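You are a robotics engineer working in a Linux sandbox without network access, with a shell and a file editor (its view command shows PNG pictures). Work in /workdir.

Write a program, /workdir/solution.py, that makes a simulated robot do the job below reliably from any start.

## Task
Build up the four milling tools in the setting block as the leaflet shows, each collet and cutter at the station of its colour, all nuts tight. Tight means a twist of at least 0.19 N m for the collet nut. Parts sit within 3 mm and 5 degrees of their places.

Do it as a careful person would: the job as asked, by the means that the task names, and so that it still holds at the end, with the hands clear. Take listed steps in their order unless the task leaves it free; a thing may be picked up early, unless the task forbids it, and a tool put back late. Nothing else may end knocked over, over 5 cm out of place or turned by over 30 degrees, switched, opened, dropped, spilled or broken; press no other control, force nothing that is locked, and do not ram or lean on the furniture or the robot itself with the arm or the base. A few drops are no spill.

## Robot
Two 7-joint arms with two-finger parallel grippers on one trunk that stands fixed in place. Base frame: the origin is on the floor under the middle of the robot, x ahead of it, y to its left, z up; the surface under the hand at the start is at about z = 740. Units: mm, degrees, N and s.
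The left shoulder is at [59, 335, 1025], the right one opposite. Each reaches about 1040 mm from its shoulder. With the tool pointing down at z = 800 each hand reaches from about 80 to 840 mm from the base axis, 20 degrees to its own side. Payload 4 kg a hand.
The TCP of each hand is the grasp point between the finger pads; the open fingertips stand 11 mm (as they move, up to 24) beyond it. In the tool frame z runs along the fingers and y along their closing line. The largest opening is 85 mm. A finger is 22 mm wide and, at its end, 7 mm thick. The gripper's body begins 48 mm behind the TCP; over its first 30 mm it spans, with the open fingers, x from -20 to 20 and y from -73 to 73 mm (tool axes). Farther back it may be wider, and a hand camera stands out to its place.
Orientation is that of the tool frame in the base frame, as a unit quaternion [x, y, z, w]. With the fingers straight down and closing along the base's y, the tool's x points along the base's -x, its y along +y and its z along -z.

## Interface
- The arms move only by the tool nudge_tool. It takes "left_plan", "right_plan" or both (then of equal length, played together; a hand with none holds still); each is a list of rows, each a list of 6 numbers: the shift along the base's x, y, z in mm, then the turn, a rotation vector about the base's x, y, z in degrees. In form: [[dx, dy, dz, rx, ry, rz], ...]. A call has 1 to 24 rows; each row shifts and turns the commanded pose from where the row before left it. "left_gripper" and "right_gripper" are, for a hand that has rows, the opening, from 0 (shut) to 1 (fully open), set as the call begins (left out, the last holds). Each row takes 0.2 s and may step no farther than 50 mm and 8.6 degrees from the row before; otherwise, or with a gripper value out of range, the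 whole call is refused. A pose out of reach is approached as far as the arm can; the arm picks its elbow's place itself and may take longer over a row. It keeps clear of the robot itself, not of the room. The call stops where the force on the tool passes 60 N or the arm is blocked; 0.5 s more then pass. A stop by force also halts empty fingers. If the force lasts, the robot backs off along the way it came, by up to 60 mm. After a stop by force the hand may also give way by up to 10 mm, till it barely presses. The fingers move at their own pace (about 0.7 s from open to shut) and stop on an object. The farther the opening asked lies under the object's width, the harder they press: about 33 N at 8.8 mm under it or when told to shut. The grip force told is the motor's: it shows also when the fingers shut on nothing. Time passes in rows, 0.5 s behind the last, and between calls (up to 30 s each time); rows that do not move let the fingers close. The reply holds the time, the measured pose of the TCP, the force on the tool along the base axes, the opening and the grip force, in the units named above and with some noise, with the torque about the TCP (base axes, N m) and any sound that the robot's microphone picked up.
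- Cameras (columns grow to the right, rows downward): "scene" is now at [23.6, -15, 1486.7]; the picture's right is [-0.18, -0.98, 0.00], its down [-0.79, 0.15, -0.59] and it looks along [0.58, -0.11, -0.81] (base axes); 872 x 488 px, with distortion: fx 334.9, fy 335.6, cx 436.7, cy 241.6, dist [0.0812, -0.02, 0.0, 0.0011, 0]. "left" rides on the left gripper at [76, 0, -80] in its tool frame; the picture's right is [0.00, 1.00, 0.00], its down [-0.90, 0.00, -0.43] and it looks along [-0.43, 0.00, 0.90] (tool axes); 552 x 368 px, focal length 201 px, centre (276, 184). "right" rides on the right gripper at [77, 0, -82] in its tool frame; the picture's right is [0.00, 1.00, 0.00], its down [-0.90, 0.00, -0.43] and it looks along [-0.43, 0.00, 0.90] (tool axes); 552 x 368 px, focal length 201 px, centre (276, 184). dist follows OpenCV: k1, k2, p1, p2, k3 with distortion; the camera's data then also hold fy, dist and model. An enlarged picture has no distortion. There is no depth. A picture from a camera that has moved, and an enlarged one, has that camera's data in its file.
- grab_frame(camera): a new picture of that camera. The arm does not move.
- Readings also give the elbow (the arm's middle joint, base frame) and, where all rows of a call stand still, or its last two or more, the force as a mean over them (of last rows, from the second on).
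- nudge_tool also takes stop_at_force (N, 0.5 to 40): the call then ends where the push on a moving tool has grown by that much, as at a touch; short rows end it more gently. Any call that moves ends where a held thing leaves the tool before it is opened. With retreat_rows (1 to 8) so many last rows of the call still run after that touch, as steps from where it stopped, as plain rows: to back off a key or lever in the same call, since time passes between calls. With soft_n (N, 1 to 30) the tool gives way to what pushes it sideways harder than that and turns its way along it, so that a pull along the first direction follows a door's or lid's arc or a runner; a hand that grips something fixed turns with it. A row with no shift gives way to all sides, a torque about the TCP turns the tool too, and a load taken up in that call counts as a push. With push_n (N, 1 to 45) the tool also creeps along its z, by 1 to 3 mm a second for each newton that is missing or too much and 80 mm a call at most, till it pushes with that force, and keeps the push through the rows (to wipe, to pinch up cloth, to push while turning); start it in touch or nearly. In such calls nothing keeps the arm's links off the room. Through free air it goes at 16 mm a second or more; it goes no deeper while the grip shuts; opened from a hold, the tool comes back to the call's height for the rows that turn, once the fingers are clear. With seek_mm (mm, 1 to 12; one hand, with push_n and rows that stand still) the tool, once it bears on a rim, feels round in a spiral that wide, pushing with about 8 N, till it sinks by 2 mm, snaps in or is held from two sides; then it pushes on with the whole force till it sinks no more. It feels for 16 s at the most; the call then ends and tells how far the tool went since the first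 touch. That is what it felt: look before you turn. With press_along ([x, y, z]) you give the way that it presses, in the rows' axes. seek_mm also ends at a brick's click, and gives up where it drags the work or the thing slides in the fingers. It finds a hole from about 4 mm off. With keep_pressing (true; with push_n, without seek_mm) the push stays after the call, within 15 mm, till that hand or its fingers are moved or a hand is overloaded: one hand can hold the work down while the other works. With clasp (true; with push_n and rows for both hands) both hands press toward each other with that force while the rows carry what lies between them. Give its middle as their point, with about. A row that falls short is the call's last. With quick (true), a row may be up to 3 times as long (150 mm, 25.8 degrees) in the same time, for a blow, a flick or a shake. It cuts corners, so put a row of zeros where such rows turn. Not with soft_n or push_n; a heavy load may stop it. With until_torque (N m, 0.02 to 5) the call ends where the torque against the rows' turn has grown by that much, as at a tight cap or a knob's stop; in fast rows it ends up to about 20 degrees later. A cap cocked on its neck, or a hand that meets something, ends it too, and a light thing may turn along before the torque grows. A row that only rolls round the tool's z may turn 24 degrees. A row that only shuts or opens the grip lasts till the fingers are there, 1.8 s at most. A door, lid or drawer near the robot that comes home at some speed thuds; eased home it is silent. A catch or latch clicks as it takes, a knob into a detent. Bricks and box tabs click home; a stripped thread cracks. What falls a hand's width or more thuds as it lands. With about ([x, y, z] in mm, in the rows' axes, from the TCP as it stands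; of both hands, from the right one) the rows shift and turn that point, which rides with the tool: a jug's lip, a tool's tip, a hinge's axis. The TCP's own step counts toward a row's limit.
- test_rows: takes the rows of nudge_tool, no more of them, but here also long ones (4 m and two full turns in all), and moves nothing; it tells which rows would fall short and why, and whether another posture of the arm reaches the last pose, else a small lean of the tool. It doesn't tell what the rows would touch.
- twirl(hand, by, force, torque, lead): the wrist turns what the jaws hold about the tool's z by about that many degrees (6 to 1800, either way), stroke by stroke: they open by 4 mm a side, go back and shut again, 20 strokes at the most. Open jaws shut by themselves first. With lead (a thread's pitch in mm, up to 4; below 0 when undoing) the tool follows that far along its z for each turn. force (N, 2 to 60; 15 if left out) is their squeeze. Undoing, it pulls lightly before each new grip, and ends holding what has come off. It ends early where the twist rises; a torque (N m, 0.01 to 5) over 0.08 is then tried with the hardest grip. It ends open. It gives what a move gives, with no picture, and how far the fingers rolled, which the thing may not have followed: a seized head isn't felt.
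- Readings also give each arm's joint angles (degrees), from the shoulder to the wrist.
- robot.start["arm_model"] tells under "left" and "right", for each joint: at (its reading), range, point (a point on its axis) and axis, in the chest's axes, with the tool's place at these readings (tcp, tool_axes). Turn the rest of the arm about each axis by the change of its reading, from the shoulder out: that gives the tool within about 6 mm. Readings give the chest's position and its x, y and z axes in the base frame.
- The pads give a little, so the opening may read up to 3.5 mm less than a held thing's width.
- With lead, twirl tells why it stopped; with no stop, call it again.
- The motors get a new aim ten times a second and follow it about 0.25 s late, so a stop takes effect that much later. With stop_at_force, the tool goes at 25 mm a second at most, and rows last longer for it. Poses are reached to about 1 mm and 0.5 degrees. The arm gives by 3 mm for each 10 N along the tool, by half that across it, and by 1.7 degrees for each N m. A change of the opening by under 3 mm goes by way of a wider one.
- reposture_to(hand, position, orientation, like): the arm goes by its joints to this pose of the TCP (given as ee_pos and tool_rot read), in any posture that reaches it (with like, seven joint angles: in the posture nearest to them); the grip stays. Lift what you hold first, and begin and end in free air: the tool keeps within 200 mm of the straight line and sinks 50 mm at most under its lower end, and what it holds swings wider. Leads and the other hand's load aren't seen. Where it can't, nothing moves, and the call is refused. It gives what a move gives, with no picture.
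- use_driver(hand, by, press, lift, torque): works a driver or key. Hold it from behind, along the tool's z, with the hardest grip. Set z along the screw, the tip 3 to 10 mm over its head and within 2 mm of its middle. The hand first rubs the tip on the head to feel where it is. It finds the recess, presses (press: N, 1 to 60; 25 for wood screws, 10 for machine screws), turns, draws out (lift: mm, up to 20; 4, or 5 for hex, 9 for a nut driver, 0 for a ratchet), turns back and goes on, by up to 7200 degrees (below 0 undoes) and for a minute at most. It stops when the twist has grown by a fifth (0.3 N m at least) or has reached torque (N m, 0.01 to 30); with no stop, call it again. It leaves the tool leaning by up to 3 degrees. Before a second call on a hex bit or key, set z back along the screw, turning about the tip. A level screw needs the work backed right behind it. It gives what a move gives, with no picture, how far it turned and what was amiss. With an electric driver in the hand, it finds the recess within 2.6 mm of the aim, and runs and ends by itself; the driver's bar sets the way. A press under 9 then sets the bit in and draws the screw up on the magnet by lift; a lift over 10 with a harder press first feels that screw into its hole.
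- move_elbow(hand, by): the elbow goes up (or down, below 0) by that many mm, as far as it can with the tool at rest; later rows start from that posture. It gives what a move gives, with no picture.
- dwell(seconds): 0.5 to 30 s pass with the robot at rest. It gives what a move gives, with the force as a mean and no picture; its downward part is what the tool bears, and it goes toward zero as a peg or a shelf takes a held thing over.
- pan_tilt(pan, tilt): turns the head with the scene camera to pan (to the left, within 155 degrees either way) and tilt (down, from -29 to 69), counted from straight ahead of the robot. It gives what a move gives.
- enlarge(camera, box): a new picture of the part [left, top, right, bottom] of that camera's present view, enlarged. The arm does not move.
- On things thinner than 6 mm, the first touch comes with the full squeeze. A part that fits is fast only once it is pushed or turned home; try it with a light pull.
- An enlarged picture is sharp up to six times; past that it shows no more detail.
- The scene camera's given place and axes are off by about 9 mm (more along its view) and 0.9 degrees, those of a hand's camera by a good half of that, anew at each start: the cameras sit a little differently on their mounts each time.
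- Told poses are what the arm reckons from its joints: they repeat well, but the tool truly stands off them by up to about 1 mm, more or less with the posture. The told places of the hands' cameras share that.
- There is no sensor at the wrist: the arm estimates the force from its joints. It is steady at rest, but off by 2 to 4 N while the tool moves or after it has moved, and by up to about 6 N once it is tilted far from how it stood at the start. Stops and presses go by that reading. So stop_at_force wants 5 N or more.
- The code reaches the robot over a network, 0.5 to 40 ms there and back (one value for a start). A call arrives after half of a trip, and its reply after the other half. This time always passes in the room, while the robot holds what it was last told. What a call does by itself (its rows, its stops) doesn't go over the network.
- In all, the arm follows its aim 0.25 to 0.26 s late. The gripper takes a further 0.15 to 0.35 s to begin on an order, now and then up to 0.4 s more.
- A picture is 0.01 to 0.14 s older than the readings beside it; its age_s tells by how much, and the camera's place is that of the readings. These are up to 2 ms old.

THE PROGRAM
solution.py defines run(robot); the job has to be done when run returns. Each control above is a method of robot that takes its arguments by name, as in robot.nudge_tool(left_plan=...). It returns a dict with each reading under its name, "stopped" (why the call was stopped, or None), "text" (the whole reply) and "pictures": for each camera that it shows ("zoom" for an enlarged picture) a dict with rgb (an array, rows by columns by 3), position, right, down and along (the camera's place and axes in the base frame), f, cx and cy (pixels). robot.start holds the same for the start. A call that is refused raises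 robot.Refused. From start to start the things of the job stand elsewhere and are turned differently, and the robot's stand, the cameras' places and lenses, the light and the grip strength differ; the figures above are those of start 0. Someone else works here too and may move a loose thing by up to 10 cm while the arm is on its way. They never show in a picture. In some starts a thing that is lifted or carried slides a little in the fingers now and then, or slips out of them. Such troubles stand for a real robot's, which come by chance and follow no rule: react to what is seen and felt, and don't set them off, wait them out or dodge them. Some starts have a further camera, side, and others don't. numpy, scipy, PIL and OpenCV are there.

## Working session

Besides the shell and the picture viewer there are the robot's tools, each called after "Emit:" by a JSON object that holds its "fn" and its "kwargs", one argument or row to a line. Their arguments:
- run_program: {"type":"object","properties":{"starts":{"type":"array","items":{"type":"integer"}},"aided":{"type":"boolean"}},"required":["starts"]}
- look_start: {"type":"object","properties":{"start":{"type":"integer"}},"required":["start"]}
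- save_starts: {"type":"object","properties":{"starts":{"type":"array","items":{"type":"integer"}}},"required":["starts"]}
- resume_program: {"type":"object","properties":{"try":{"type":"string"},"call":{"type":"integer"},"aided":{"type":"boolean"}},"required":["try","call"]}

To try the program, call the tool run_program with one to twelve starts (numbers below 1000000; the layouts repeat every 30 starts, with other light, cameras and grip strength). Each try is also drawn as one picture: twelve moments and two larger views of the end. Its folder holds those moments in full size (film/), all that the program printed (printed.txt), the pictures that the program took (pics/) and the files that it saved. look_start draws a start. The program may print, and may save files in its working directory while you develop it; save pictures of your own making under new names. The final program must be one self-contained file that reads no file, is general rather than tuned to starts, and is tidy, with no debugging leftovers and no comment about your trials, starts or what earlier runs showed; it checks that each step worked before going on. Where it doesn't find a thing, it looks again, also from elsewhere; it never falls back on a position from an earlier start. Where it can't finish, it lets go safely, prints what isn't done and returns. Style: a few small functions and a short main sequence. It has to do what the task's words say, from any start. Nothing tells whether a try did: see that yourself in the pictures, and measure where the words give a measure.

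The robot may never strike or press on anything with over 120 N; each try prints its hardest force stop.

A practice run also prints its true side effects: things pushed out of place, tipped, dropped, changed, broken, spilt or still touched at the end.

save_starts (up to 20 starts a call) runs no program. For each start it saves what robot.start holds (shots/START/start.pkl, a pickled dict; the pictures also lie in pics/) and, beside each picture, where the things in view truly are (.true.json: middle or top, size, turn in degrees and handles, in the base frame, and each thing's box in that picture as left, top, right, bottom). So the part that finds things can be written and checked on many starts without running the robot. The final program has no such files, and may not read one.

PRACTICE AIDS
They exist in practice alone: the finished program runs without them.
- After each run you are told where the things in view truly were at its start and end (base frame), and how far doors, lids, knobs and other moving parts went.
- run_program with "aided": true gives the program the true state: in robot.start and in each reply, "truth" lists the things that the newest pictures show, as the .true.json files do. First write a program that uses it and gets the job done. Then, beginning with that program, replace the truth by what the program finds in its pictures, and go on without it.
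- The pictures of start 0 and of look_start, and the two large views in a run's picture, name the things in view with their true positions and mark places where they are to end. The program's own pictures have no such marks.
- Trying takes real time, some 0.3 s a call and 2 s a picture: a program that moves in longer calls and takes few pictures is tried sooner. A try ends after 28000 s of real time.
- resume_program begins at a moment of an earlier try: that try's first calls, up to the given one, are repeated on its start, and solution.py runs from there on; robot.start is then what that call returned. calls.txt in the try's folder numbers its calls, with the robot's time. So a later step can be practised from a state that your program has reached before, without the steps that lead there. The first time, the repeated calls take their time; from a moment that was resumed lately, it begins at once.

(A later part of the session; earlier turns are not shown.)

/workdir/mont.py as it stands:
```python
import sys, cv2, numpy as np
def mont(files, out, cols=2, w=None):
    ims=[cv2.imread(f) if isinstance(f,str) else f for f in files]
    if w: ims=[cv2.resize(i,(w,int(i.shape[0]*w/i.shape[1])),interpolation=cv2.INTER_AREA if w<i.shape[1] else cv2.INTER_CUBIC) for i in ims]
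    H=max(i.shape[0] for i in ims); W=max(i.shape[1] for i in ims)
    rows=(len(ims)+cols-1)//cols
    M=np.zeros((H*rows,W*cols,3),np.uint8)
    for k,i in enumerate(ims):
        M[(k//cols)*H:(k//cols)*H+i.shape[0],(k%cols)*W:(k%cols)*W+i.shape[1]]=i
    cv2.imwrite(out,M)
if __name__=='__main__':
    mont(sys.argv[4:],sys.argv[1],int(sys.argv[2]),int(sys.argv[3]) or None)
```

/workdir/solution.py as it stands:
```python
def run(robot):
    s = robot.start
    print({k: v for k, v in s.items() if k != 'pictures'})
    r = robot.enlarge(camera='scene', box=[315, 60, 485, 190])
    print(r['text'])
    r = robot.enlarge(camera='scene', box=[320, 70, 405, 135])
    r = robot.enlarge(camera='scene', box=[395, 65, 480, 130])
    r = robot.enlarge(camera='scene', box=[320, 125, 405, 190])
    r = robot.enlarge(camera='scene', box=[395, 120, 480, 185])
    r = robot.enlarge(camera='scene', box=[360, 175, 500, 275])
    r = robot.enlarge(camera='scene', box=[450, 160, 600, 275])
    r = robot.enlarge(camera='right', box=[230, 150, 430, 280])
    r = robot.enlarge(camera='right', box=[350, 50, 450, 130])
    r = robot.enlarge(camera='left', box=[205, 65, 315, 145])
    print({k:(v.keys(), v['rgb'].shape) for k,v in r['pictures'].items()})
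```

View /workdir/v/a.png

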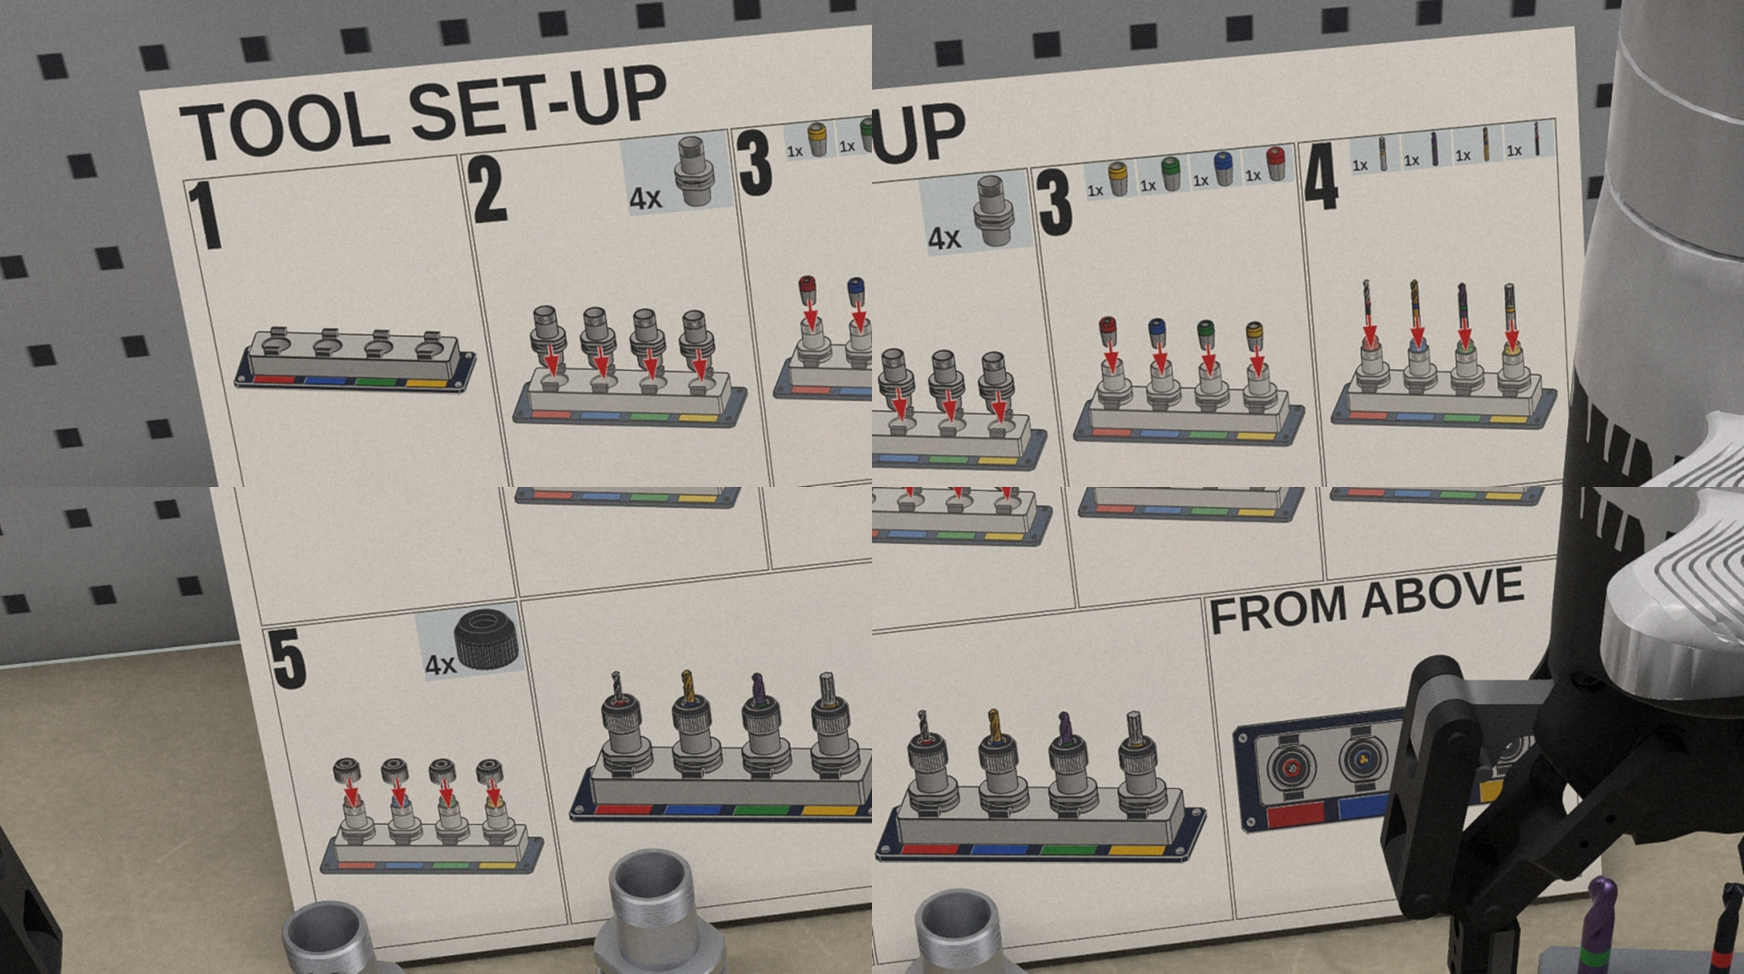

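View /workdir/v/b.png

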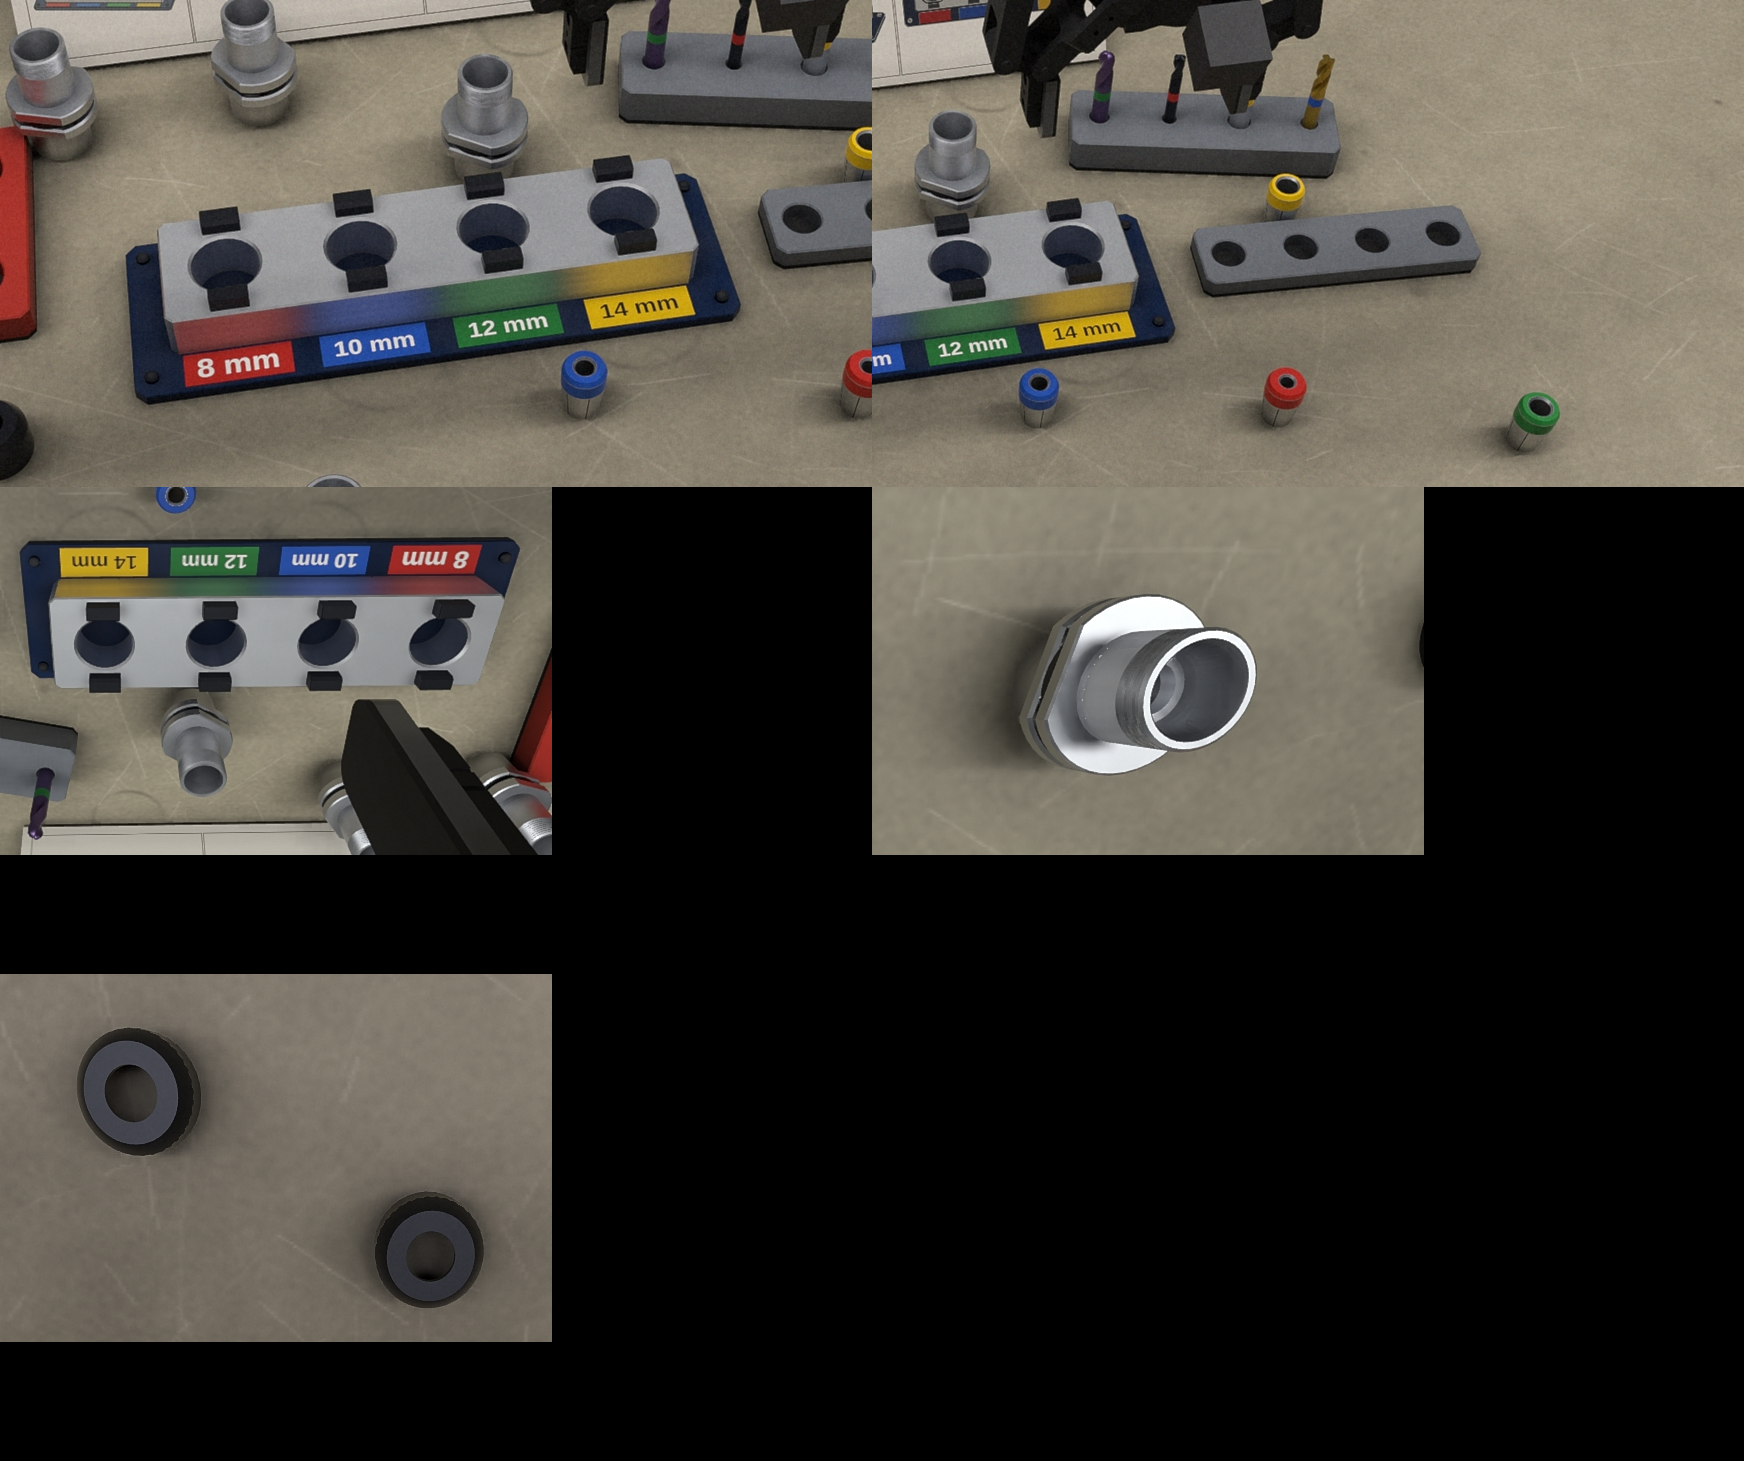

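```bash
cd /workdir; cat > t.py <<'EOF'
import pickle, cv2, json, numpy as np
from mont import mont
ims=[]
for s in range(20):
    d=pickle.load(open(f'shots/{s}/start.pkl','rb'))
    im=d['pictures']['scene']['rgb'][:,:,::-1].copy()
    cv2.putText(im,str(s),(10,30),0,1,(0,255,255),2)
    ims.append(im)
    if s>=11: print(s, d['left_ee_pos'], d['right_ee_pos'], d.get('head pan, tilt'),  list(d['pictures']), d['pictures']['scene']['position'], d['pictures']['scene']['f'], im.shape)
    print(s,d['left_tool_rot'],d['right_tool_rot'], d['left_joint angles'], d['right_joint angles'])
mont(ims[:10],'v/a.png',2,760); mont(ims[10:20],'v/b.png',2,760)
EOF
python3 t.py
```

```text
0 [0.0, 1.0, 0.0, 0.0] [0.0, 1.0, 0.0, 0.0] [-14.1, 30.8, -50.6, 81.3, 23.8, 79.0, 143.0] [-14.7, 31.2, -52.3, 80.7, 24.6, 79.9, 142.2]
1 [0.0, 1.0, 0.0, 0.0] [0.0, 1.0, 0.0, 0.0] [-11.9, 19.7, -49.7, 88.2, 15.2, 79.2, 141.0] [-3.1, 18.5, -40.5, 81.5, 12.0, 84.3, 142.9]
2 [-0.001, 1.0, 0.0, 0.0] [0.001, 1.0, -0.001, 0.001] [0.3, 14.8, -31.4, 81.6, 7.7, 85.8, 148.4] [-25.6, 31.1, -60.3, 87.9, 27.5, 77.0, 142.5]
3 [0.0, 1.0, 0.0, -0.001] [0.0, 1.0, 0.0, 0.001] [13.3, 19.0, -22.4, 77.0, 7.1, 85.5, 144.8] [39.9, 25.1, 65.7, 93.5, -23.4, 76.6, -150.7]
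4 [0.0, 1.0, 0.001, 0.001] [0.002, 1.0, 0.001, 0.0] [-31.8, 15.3, -46.6, 83.9, 11.2, 85.5, 165.3] [40.7, 17.6, -4.0, 82.1, 1.1, 80.2, 135.1]
5 [0.0, 1.0, 0.001, 0.001] [0.0, 1.0, 0.0, 0.0] [-8.0, 29.4, -42.3, 79.8, 19.8, 78.2, 145.4] [-30.4, 33.2, -68.6, 87.5, 31.1, 80.6, 139.9]
6 [0.001, 1.0, 0.0, 0.0] [-0.001, 1.0, 0.0, -0.001] [-15.3, 27.3, -43.9, 87.9, 19.5, 72.7, 148.8] [-2.5, 18.5, -40.2, 80.3, 11.8, 85.5, 142.9]
7 [0.001, 1.0, 0.0, -0.001] [-0.001, 1.0, 0.0, 0.0] [15.5, 21.0, -23.2, 74.0, 8.1, 86.6, 142.3] [-35.5, 33.0, -72.3, 89.9, 31.8, 80.5, 140.7]
8 [0.001, 1.0, 0.0, 0.0] [0.0, 1.0, 0.001, 0.0] [-0.2, 16.9, -35.5, 79.2, 9.7, 86.9, 145.4] [-8.1, 31.3, -45.3, 78.6, 22.0, 79.0, 142.9]
9 [0.0, 1.0, 0.0, 0.0] [0.0, 1.0, 0.0, 0.0] [-28.3, 32.0, -69.4, 80.1, 29.8, 87.8, 141.0] [-9.3, 33.2, -47.6, 81.3, 24.6, 76.2, 140.6]
10 [0.001, 1.0, 0.0, 0.0] [0.0, 1.0, 0.0, 0.0] [1.8, 31.3, -32.1, 79.1, 16.6, 74.3, 145.5] [-50.3, 4.7, -3.8, 92.0, 0.3, 83.3, -133.5]
11 [461.4, 287.0, 1088.2] [427.1, -169.0, 1086.8] [-15.0, 55.9] ['scene', 'right', 'left', 'side'] [  19.6  -20.2 1483.6] 291.5 (488, 872, 3)
11 [0.0, 1.0, 0.0, 0.0] [-0.001, 1.0, 0.0, 0.0] [-38.4, 25.0, -68.4, 82.9, 23.2, 87.5, 151.0] [-9.7, 17.2, -45.5, 84.0, 12.3, 83.9, 144.3]
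12 [488.0, 238.9, 1060.4] [431.8, -159.2, 1087.1] None ['scene', 'right', 'left', 'side'] [ -472.7 -1962.3  2039.6] 606.0 (488, 872, 3)
12 [0.0, 1.0, 0.0, 0.0] [0.001, 1.0, 0.001, 0.002] [-28.6, 32.6, -70.0, 81.0, 30.5, 87.1, 140.3] [-7.1, 18.1, -44.2, 82.6, 12.6, 84.1, 143.0]
13 [474.7, 263.0, 1023.8] [426.3, -172.1, 1065.3] [-13.1, 53.8] ['scene', 'right', 'left'] [  22.8  -18.4 1486.6] 395.5 (488, 872, 3)
13 [0.001, 1.0, 0.0, -0.001] [0.0, 1.0, 0.0, 0.0] [-23.6, 23.1, -47.1, 89.7, 17.3, 74.9, 154.3] [-13.1, 18.6, -49.8, 87.5, 14.3, 80.5, 142.4]
14 [491.0, 233.2, 1054.7] [440.9, -130.2, 1065.9] [-6.0, 50.9] ['scene', 'right', 'left'] [  27.8   -8.8 1490.9] 389.7 (488, 872, 3)
14 [0.0, 1.0, 0.0, 0.0] [0.0, 1.0, 0.0, 0.0] [-14.1, 23.2, -40.2, 81.5, 14.9, 80.7, 153.8] [-0.3, 21.3, -40.9, 82.0, 13.9, 81.9, 139.4]
15 [474.0, 267.0, 1097.0] [519.2, -161.0, 1010.0] [-9.0, 52.8] ['scene', 'right', 'left'] [  25.   -12.9 1488.1] 337.7 (488, 872, 3)
15 [0.0, 1.0, -0.001, 0.0] [0.001, 1.0, -0.001, 0.0] [-31.6, 25.3, -63.4, 78.8, 22.4, 89.3, 150.2] [-3.2, 31.6, -39.7, 78.0, 20.1, 77.5, 143.3]
16 [497.2, 381.8, 993.8] [373.6, -40.7, 1026.9] [-4.6, 51.5] ['scene', 'right', 'left', 'side'] [  27.2   -6.6 1489.9] 322.2 (488, 872, 3)
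16 [0.001, 1.0, 0.0, 0.0] [0.0, 1.0, 0.0, 0.0] [27.8, 25.7, 51.6, 92.3, -21.0, 72.2, -152.4] [37.4, 17.7, -7.0, 89.1, 2.2, 73.4, 135.3]
17 [479.4, 256.2, 1019.2] [489.6, -235.1, 1011.9] [-17.2, 52.3] ['scene', 'right', 'left'] [  22.9  -24.4 1488.7] 388.6 (488, 872, 3)
17 [0.0, 1.0, 0.001, 0.0] [0.0, 1.0, 0.0, 0.001] [-6.4, 19.2, -22.4, 89.9, 7.6, 72.4, 162.8] [-25.4, 31.7, -61.3, 87.4, 28.2, 77.6, 141.7]
18 [527.4, 130.0, 1013.7] [338.8, -715.4, 1011.2] [-24.0, 55.9] ['scene', 'right', 'left', 'side'] [  15.5  -31.8 1483.7] 398.9 (488, 872, 3)
18 [0.001, 1.0, 0.0, 0.0] [0.0, 1.0, 0.0, 0.0] [6.6, 31.7, -28.8, 73.5, 15.0, 78.4, 145.4] [-43.9, 24.5, 15.8, 82.2, -6.8, 74.2, -119.8]
19 [517.5, 165.3, 995.5] [489.7, -236.0, 1022.4] [-30.9, 61.3] ['scene', 'right', 'left', 'side'] [   5.2  -36.5 1476.6] 284.2 (488, 872, 3)
19 [0.0, 1.0, 0.0, 0.0] [0.001, 1.0, 0.0, 0.001] [-8.6, 34.6, -49.2, 80.3, 26.2, 76.9, 138.6] [-26.0, 31.6, -62.6, 86.1, 28.3, 79.4, 141.7]
```

View /workdir/v/a.png

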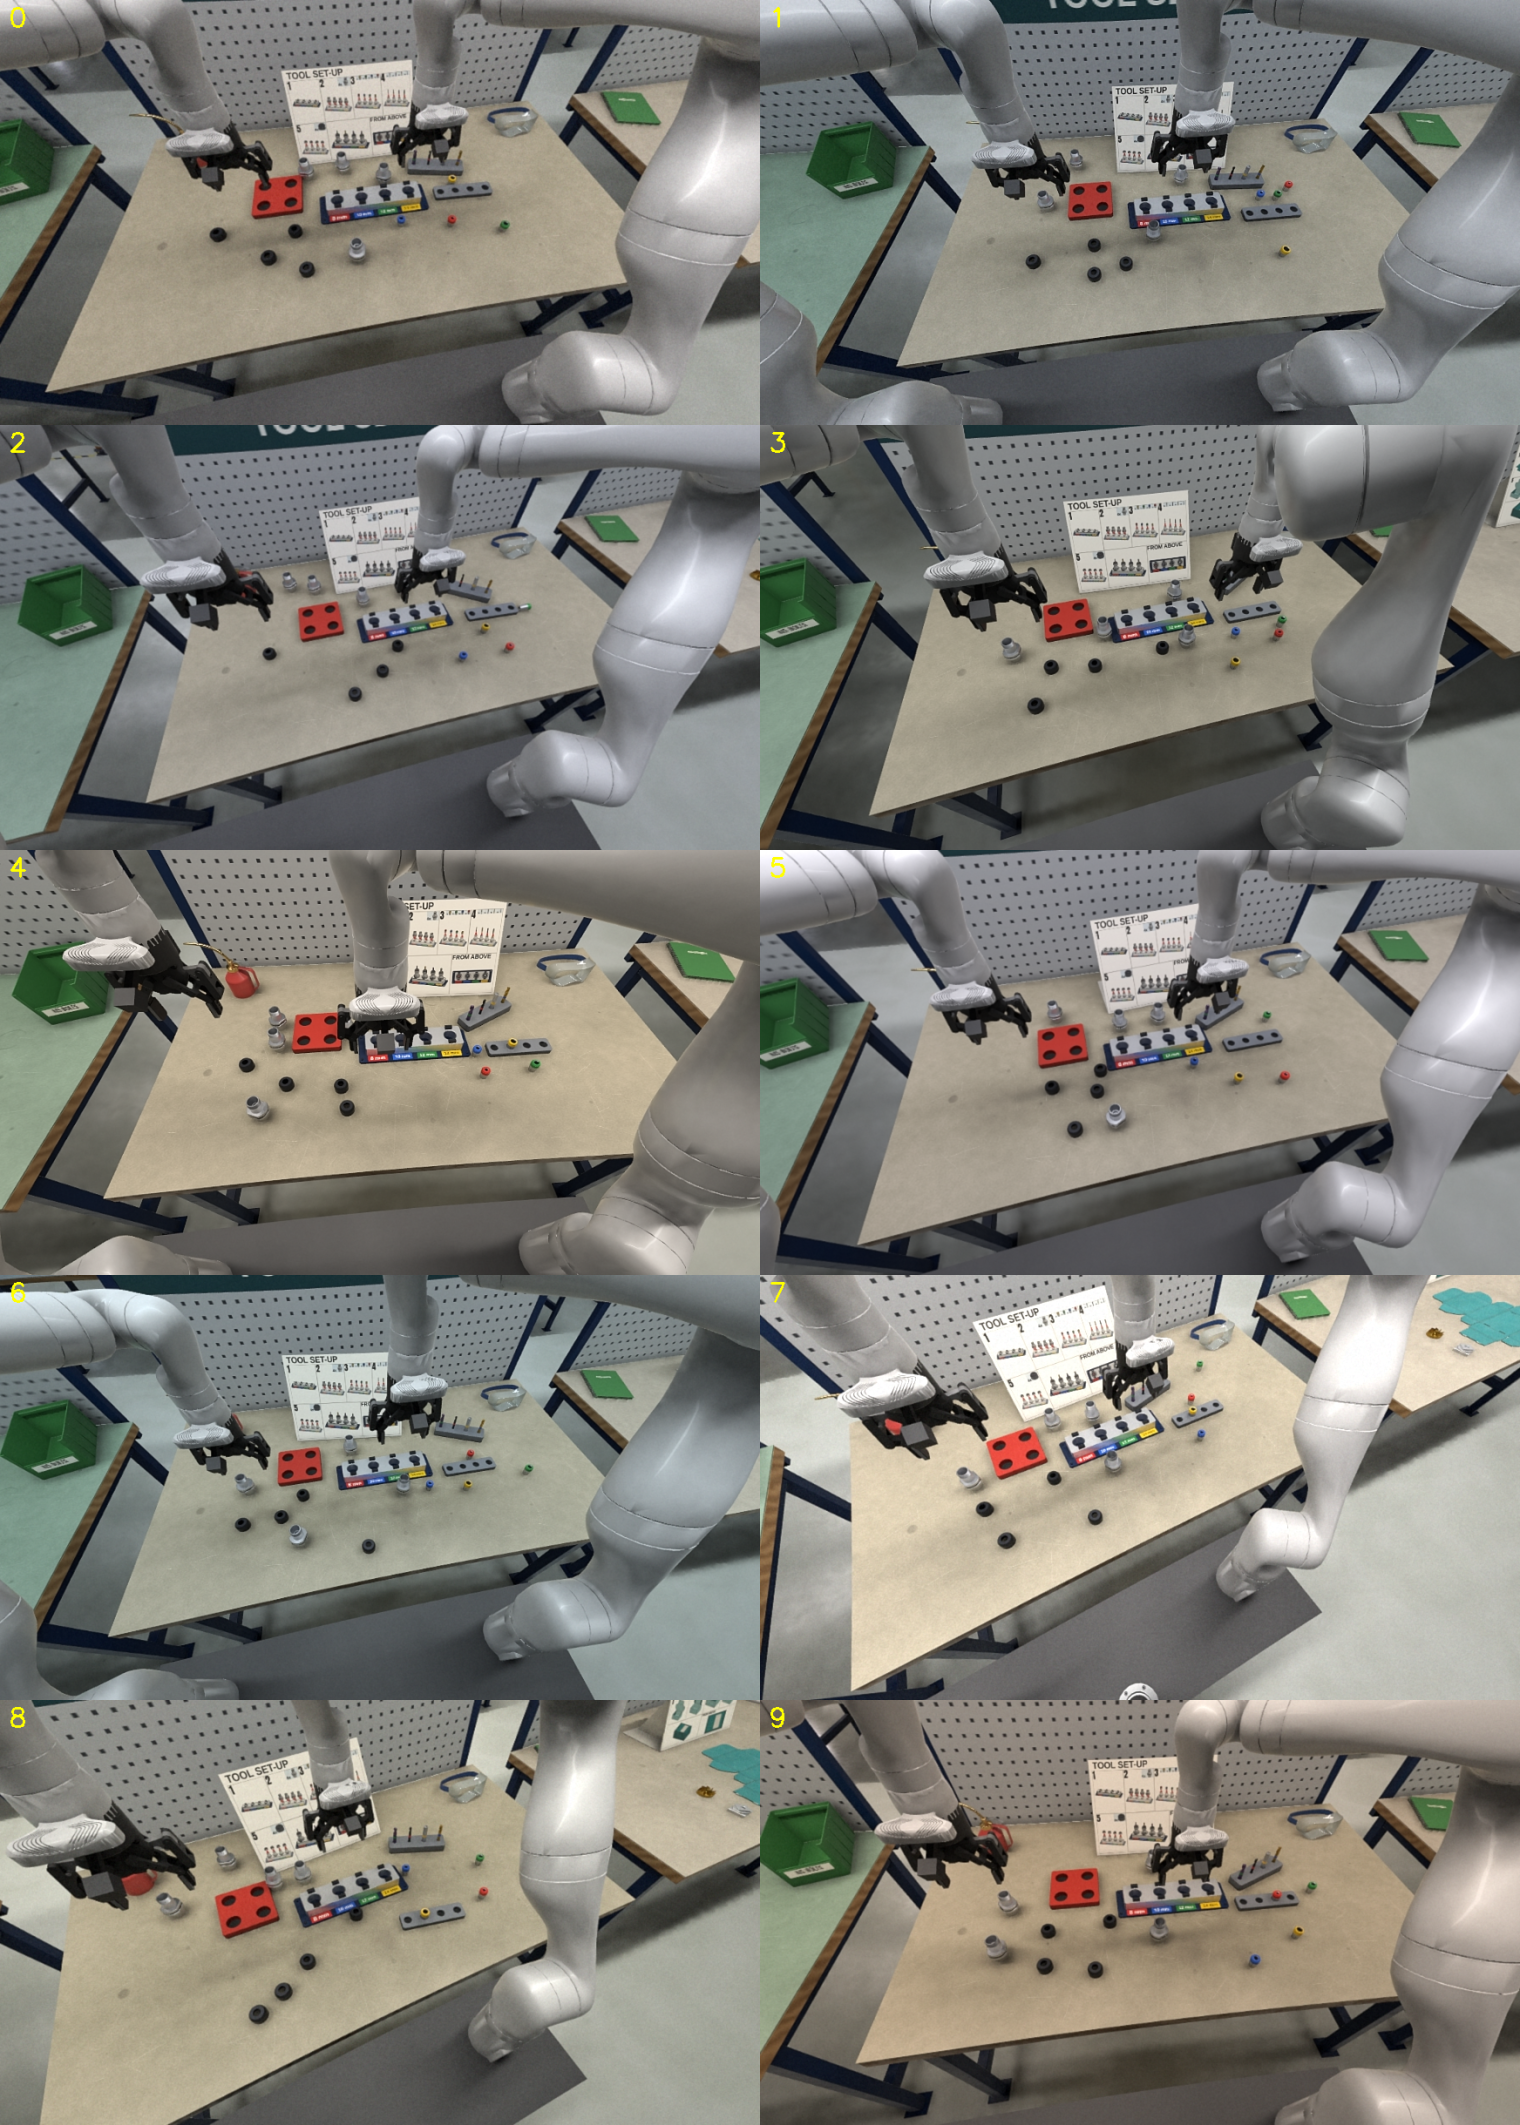

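View /workdir/v/b.png

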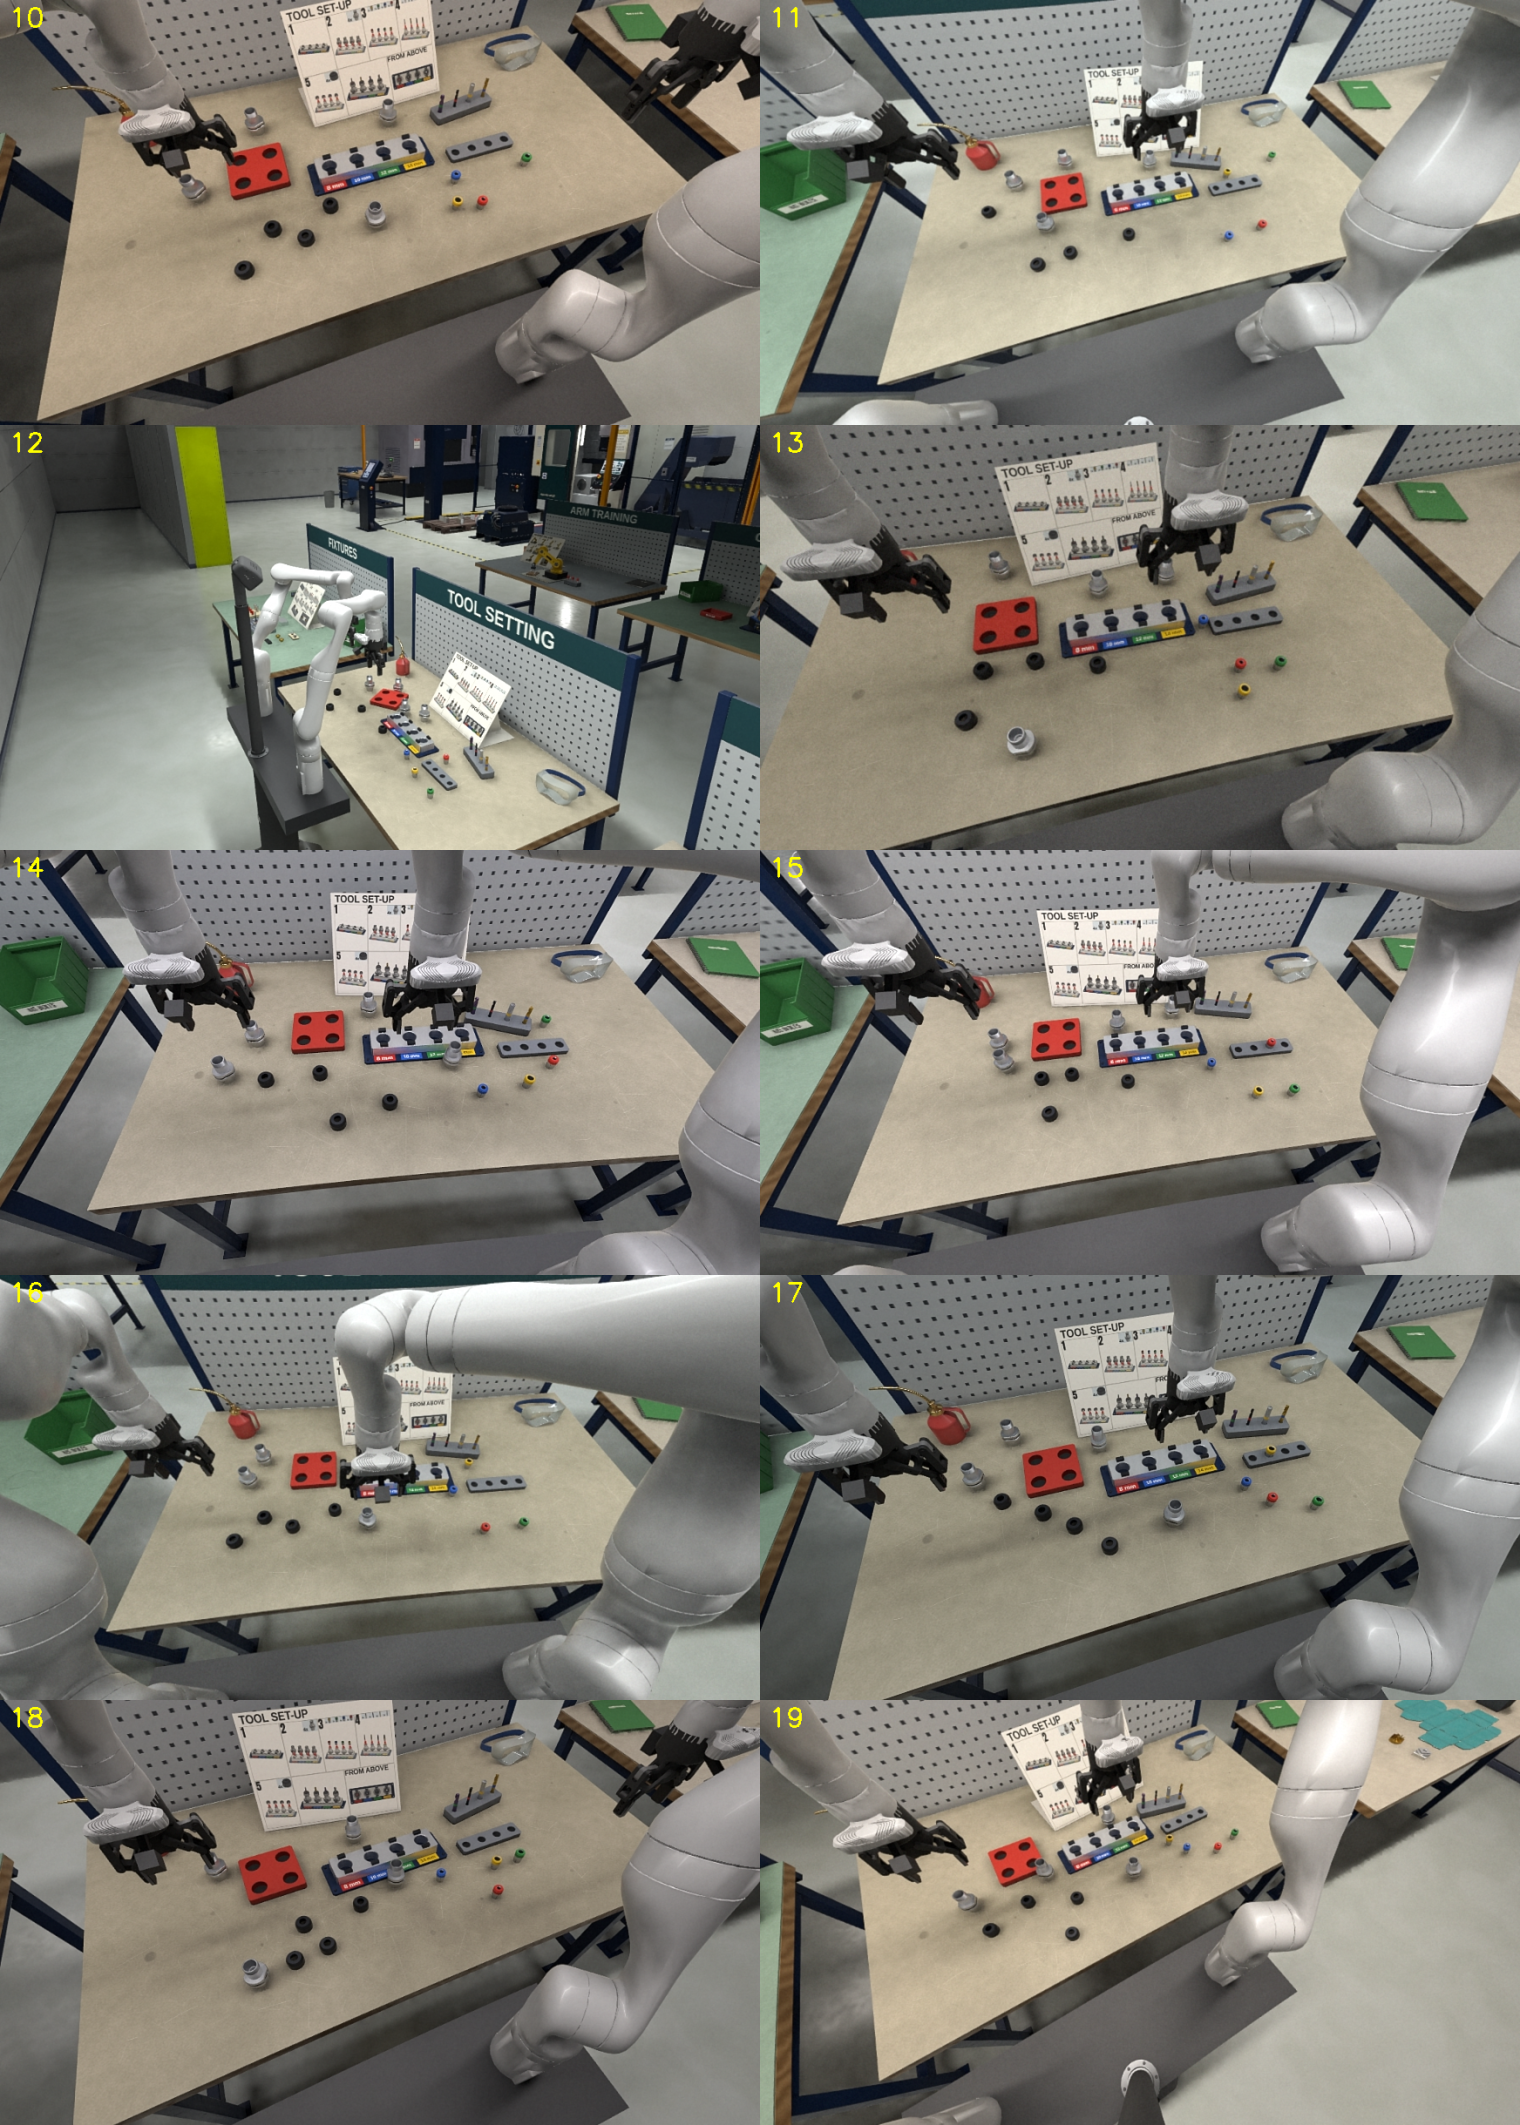

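```bash
cd /workdir; cat > t.py <<'EOF'
import pickle, cv2, json, numpy as np, glob
for s in range(20):
    T={}
    for f in glob.glob(f'shots/{s}/pics/*.true.json'):
        for t in json.load(open(f))['things']:
            T[(t['name'],tuple(t['centre']))]=t
    L=sorted(T.values(),key=lambda t:t['name'].split()[-1]+t['name'])
    print(s,len(L),'; '.join(f"{''.join(w[0] for w in t['name'].split())} {t['centre'][0]:.0f},{t['centre'][1]:.0f}"+(f" z{t['foot_top_z']}" if t['foot_top_z'][0] not in (740,744) or t['tilt'] else '')+(f" TILT{t['tilt']}" if t['tilt'] else '')+(f" y{t['yaw']:.0f}" if t['name'] in('reamer',) else '') for t in L))
EOF
python3 t.py
```

```text
0 16 bc 526,-168; gc 456,-463; rc 500,-318; yc 658,-371; td 744,-313; th 440,-25; th 786,-18; th 710,-148; th 778,106; bm 755,-264; em 722,-410; cn 580,365; cn 552,148; cn 476,220; cn 421,117; r 733,-362 y-103
1 16 bc 598,-493; gc 591,-551; rc 627,-604; yc 376,-482; td 681,-411; th 832,151; th 708,-234; th 477,-99; th 636,247; bm 685,-361; em 673,-511; cn 429,270; cn 367,89; cn 465,89; cn 390,-5; r 677,-461 y-95
2 16 bc 422,-383; gc 575,-701 z[734.0, 768.0] TILT84; rc 418,-543; yc 512,-508; td 727,-509; th 772,-285; th 904,145; th 864,53; th 752,-120; bm 756,-468; em 668,-590; cn 597,229; cn 384,-20; cn 440,-120; cn 521,-194; r 698,-549 y-126
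3 16 bc 549,-457; gc 558,-620; rc 509,-579; yc 444,-405; td 794,-563; th 654,-57; th 558,-299; th 761,-326; th 638,217; bm 767,-520; em 847,-647; cn 456,161; cn 543,-9; cn 570,115; cn 557,-221; r 820,-605 y-58
4 16 bc 573,-335; gc 507,-484; rc 494,-338; yc 587,-445; td 723,-385; th 420,287; th 650,267; th 687,53; th 740,275; bm 700,-341; em 768,-474; cn 585,353; cn 508,231; cn 417,60; cn 488,76; r 746,-430 y-63
5 16 bc 526,-290; gc 659,-595; rc 417,-526; yc 442,-397; th 828,111; th 392,-24; th 739,-231; th 737,-98; bm 695,-386; em 757,-523; cn 541,140; cn 395,87; cn 499,14; cn 571,-6; cr 580,-510; hr 700,100
6 16 bc 515,-288; gc 517,-647; rc 624,-479; yc 491,-414; td 769,-464; th 623,321; th 741,-43; th 523,-196; th 401,152; bm 790,-419; em 726,-554; cn 490,325; cn 494,211; cn 565,142; cn 341,-45; r 747,-509 y-115
7 16 bc 482,-506; gc 780,-695; rc 639,-567; yc 580,-535; td 739,-426; th 635,189; th 723,-221; th 751,-91; th 503,-199; bm 725,-378; em 767,-522; cn 540,182; cn 419,151; cn 552,-22; cn 373,-83; r 753,-474 y-74
8 16 bc 579,-389; gc 515,-626; rc 396,-554; yc 400,-356; td 685,-458; th 845,115; th 702,2; th 720,280; th 688,-84; bm 703,-411; em 648,-551; cn 328,134; cn 408,-9; cn 357,69; cn 495,-182; r 666,-504 y-112
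9 16 bc 420,-372; gc 656,-641; rc 629,-516; yc 494,-523; td 737,-476; th 533,-136; th 527,295; th 680,287; th 815,-160; bm 717,-430; em 779,-567; cn 475,176; cn 588,174; cn 448,46; cn 602,-2; r 758,-521 y-65
10 16 bc 496,-395; gc 488,-597; rc 401,-423; yc 419,-363; td 739,-503; th 440,-153; th 664,255; th 855,78; th 765,-299; bm 733,-453; em 752,-602; cn 415,169; cn 502,92; cn 450,20; cn 523,-59; r 745,-552 y-83
11 16 bc 335,-389; gc 618,-696; rc 348,-507; yc 582,-499; td 687,-390; th 718,256; th 783,77; th 516,160; th 701,-234; bm 706,-344; em 648,-483; cn 628,345; cn 395,195; cn 409,99; cn 426,-89; r 668,-436 y-113
12 16 bc 478,-349; gc 429,-604; rc 603,-454; yc 443,-469; td 718,-501; th 619,278; th 735,176; th 706,-125; th 652,-34; bm 729,-452; em 694,-598; cn 452,324; cn 357,195; cn 487,103; cn 488,-115; r 706,-550 y-104
13 16 bc 541,-295; gc 383,-430; rc 396,-337; yc 332,-319; td 634,-415; th 316,162; th 842,211; th 713,-50; th 722,-243; bm 629,-365; em 646,-514; cn 402,281; cn 520,252; cn 477,-10; cn 520,134; r 640,-464 y-84
14 16 bc 491,-322; gc 720,-578; rc 565,-535; yc 509,-448; td 750,-418; th 726,275; th 820,-55; th 604,337; th 599,-268; bm 770,-372; em 712,-510; cn 584,235; cn 593,94; cn 440,49; cn 484,-84; r 731,-464 y-112
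15 16 bc 517,-314; gc 396,-513; rc 561,-517; yc 403,-412; td 758,-403; th 692,318; th 608,295; th 719,-52; th 757,-245; bm 772,-355; em 730,-499; cn 550,192; cn 431,166; cn 551,105; cn 501,-57; r 744,-451 y-106
16 16 bc 554,-304; gc 419,-478; rc 411,-361; yc 669,-389; td 755,-330; th 756,321; th 657,355; th 464,-19; th 732,-126; bm 766,-281; em 734,-428; cn 447,362; cn 518,291; cn 478,204; cn 524,79; r 745,-379 y-102
17 16 bc 495,-440; gc 390,-580; rc 430,-479; yc 575,-554; td 696,-545; th 708,249; th 850,148; th 448,-220; th 753,-95; bm 705,-496; em 676,-644; cn 628,188; cn 563,92; cn 423,-51; cn 502,21; r 686,-594 y-101
18 16 bc 506,-411; gc 480,-639; rc 399,-516; yc 484,-568; td 716,-616; th 411,97; th 756,129; th 544,-297; th 742,-252; bm 707,-566; em 732,-714; cn 424,13; cn 429,-68; cn 510,-32; cn 510,-183; r 724,-665 y-80
19 16 bc 452,-480; gc 421,-666; rc 400,-575; yc 516,-449; td 689,-496; th 595,220; th 707,-302; th 595,-16; th 458,-271; bm 699,-447; em 669,-594; cn 488,195; cn 358,-5; cn 528,72; cn 465,-66; r 679,-545 y-101
```

```bash
cd /workdir; cat > base.py <<'EOF'
import time, pickle
import numpy as np
from scipy.spatial.transform import Rotation as Rot

DOWN = Rot.from_quat([0, 1, 0, 0])
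def pose(yaw=0, tilt=0):
    return Rot.from_euler('z', yaw, degrees=True) * Rot.from_euler('y', -tilt, degrees=True) * DOWN
class Arm:
    def __init__(s, robot, name):
        s.robot, s.name = robot, name
        s.r = robot.start
    @property
    def p(s): return np.array(s.r[s.name + '_ee_pos'], float)
    @property
    def R(s): return Rot.from_quat(s.r[s.name + '_tool_rot'])
    def show(s, tag=''):
        r, n = s.r, s.name
        print(tag, 't', r['t'], s.p, (s.R*DOWN.inv()).as_euler('ZYX', degrees=True).round(1), 'F', r[n+'_ft_force'], 'T', r[n+'_wrist_torque'], 'w', r[n+'_grip_width'], r[n+'_gripper_force'], 'J', r[n+'_joint angles'], 'stop', r['stopped'], [l for l in r['text'].split('\n') if not l.startswith(('left_','right_','t:','chest','head'))])
    def rows(s, rows, grip=None, **kw):
        kw[s.name + '_plan'] = [[float(x) for x in r] for r in rows]
        if grip is not None: kw[s.name + '_gripper'] = float(np.clip(grip / 85, 0, 1))
        s.r = s.robot.nudge_tool(**kw)
        return s.r
    def move(s, p, R=None, step=40, grip=None, **kw):
        d = np.array(p, float) - s.p
        w = np.zeros(3) if R is None else (R * s.R.inv()).as_rotvec(degrees=True)
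        n = int(max(1, np.ceil(np.linalg.norm(d) / step), np.ceil(np.linalg.norm(w) / 8)))
        rows = [np.r_[d, w] / n] * n
        while rows:
            s.rows(rows[:24], grip, **kw); rows = rows[24:]
        return s.r
def project(pic, P):
    d = np.array(P, float) - pic['position']
    z = d @ np.array(pic['along'])
    return np.stack([pic['cx'] + pic['f'] * (d @ np.array(pic['right'])) / z, pic['cy'] + pic['f'] * (d @ np.array(pic['down'])) / z], -1)
SHOTS = []
def zoom(arm, P, half, cam=None):
    cam = cam or arm.name
    p, R = arm.p, arm.R
    c = p + R.apply([76.5, 0, -81])
    pic = dict(position=c, right=R.apply([0, 1, 0]), down=R.apply([-.903, 0, -.43]), along=R.apply([-.43, 0, .903]), f=201.3, cx=276, cy=184)
    u, v = project(pic, P)
    h = max(31, 201.3 * half / np.linalg.norm(c - P))
    w = 1.5 * h
    u = np.clip(u, w, 552 - w); v = np.clip(v, h, 368 - h)
    r = arm.robot.enlarge(camera=cam, box=[int(u - w), int(v - h), int(u + w), int(v + h)])
    SHOTS.append({k: v for k, v in r.items()})
    SHOTS[-1]['arm'] = arm.r.copy(); SHOTS[-1]['arm'].pop('pictures', None)
    return r
def save():
    pickle.dump(SHOTS, open('shots.pkl', 'wb'))
EOF
cat > exp.py <<'EOF'
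def run(robot):
    A = Arm(robot, 'right'); L = Arm(robot, 'left')
    t=time.time()
    L.move([400, 450, 1050]); L.show(); print(L.r['text'], list(L.r.get('pictures',{})), time.time()-t); t=time.time()
    B = np.array([620, -90, 775.])
    A.move([600,-90,950]); A.show(); print(time.time()-t); t=time.time()
    r = zoom(A, B, 110); print(time.time()-t, r.keys(), r['text'], {k:v for k,v in r['pictures']['zoom'].items() if k!='rgb'}); t=time.time()
    for yaw, tilt, p in [(0,-25,[600,-90,900]), (0,-25,[600,-190,900]), (0,-25,[600,10,900]),(0,20,[560,-90,860]),(60,0,[600,-90,900]),(-60,0,[600,-90,900])]:
        A.move(p, pose(yaw, tilt)); A.show()
        zoom(A, B, 110)
        for dy in (-100,100):
            zoom(A, B+[0,dy,0], 45)
    A.move([440,-100,950],pose(0,0)); A.show()
    H = np.array([440,-25,780.])
    for yaw,tilt,p in [(0,-25,[440,-25,900]),(0,0,[400,-25,880]),(0,45,[340,-25,800]),(40,50,[365,-90,790])]:
        A.move(p, pose(yaw, tilt)); A.show()
        zoom(A, H, 50)
    A.move([400,-200,950],pose(0,0)); A.show()
    H = np.array([500,-318,758.])
    for yaw,tilt,p in [(0,-25,[500,-318,850]),(0,0,[480,-318,820]),(0,50,[450,-318,785])]:
        A.move(p, pose(yaw, tilt)); A.show()
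        zoom(A, H, 25)
    A.move([600,-330,950],pose(0,0)); A.show()
    H = np.array([738,-337,790.])
    for yaw,tilt,p in [(0,0,[720,-337,900]),(0,40,[670,-337,850])]:
        A.move(p, pose(yaw, tilt)); A.show()
        zoom(A, H, 70)
        for q in [[744,-313,795],[722,-410,795],[755,-264,795],[733,-362,795]]:
            zoom(A, np.array(q), 40)
    A.move([500,-330,1000],pose(0,0)); A.show()
    for g in (85,60,40,20,0):
        A.rows([[0]*6]*2, grip=g); A.show()
        r=robot.grab_frame(camera='right'); SHOTS.append(dict(r))
    L.move([476,220,950]); L.show()
    H = np.array([476,220,753.])
    for yaw,tilt,p in [(0,-25,[476,220,850]),(0,0,[460,220,820]),(0,50,[420,220,785])]:
        L.move(p, pose(yaw, tilt)); L.show()
        zoom(L, H, 28)
    save()
EOF
cat base.py exp.py > solution.py
```

```text
(no output)
```

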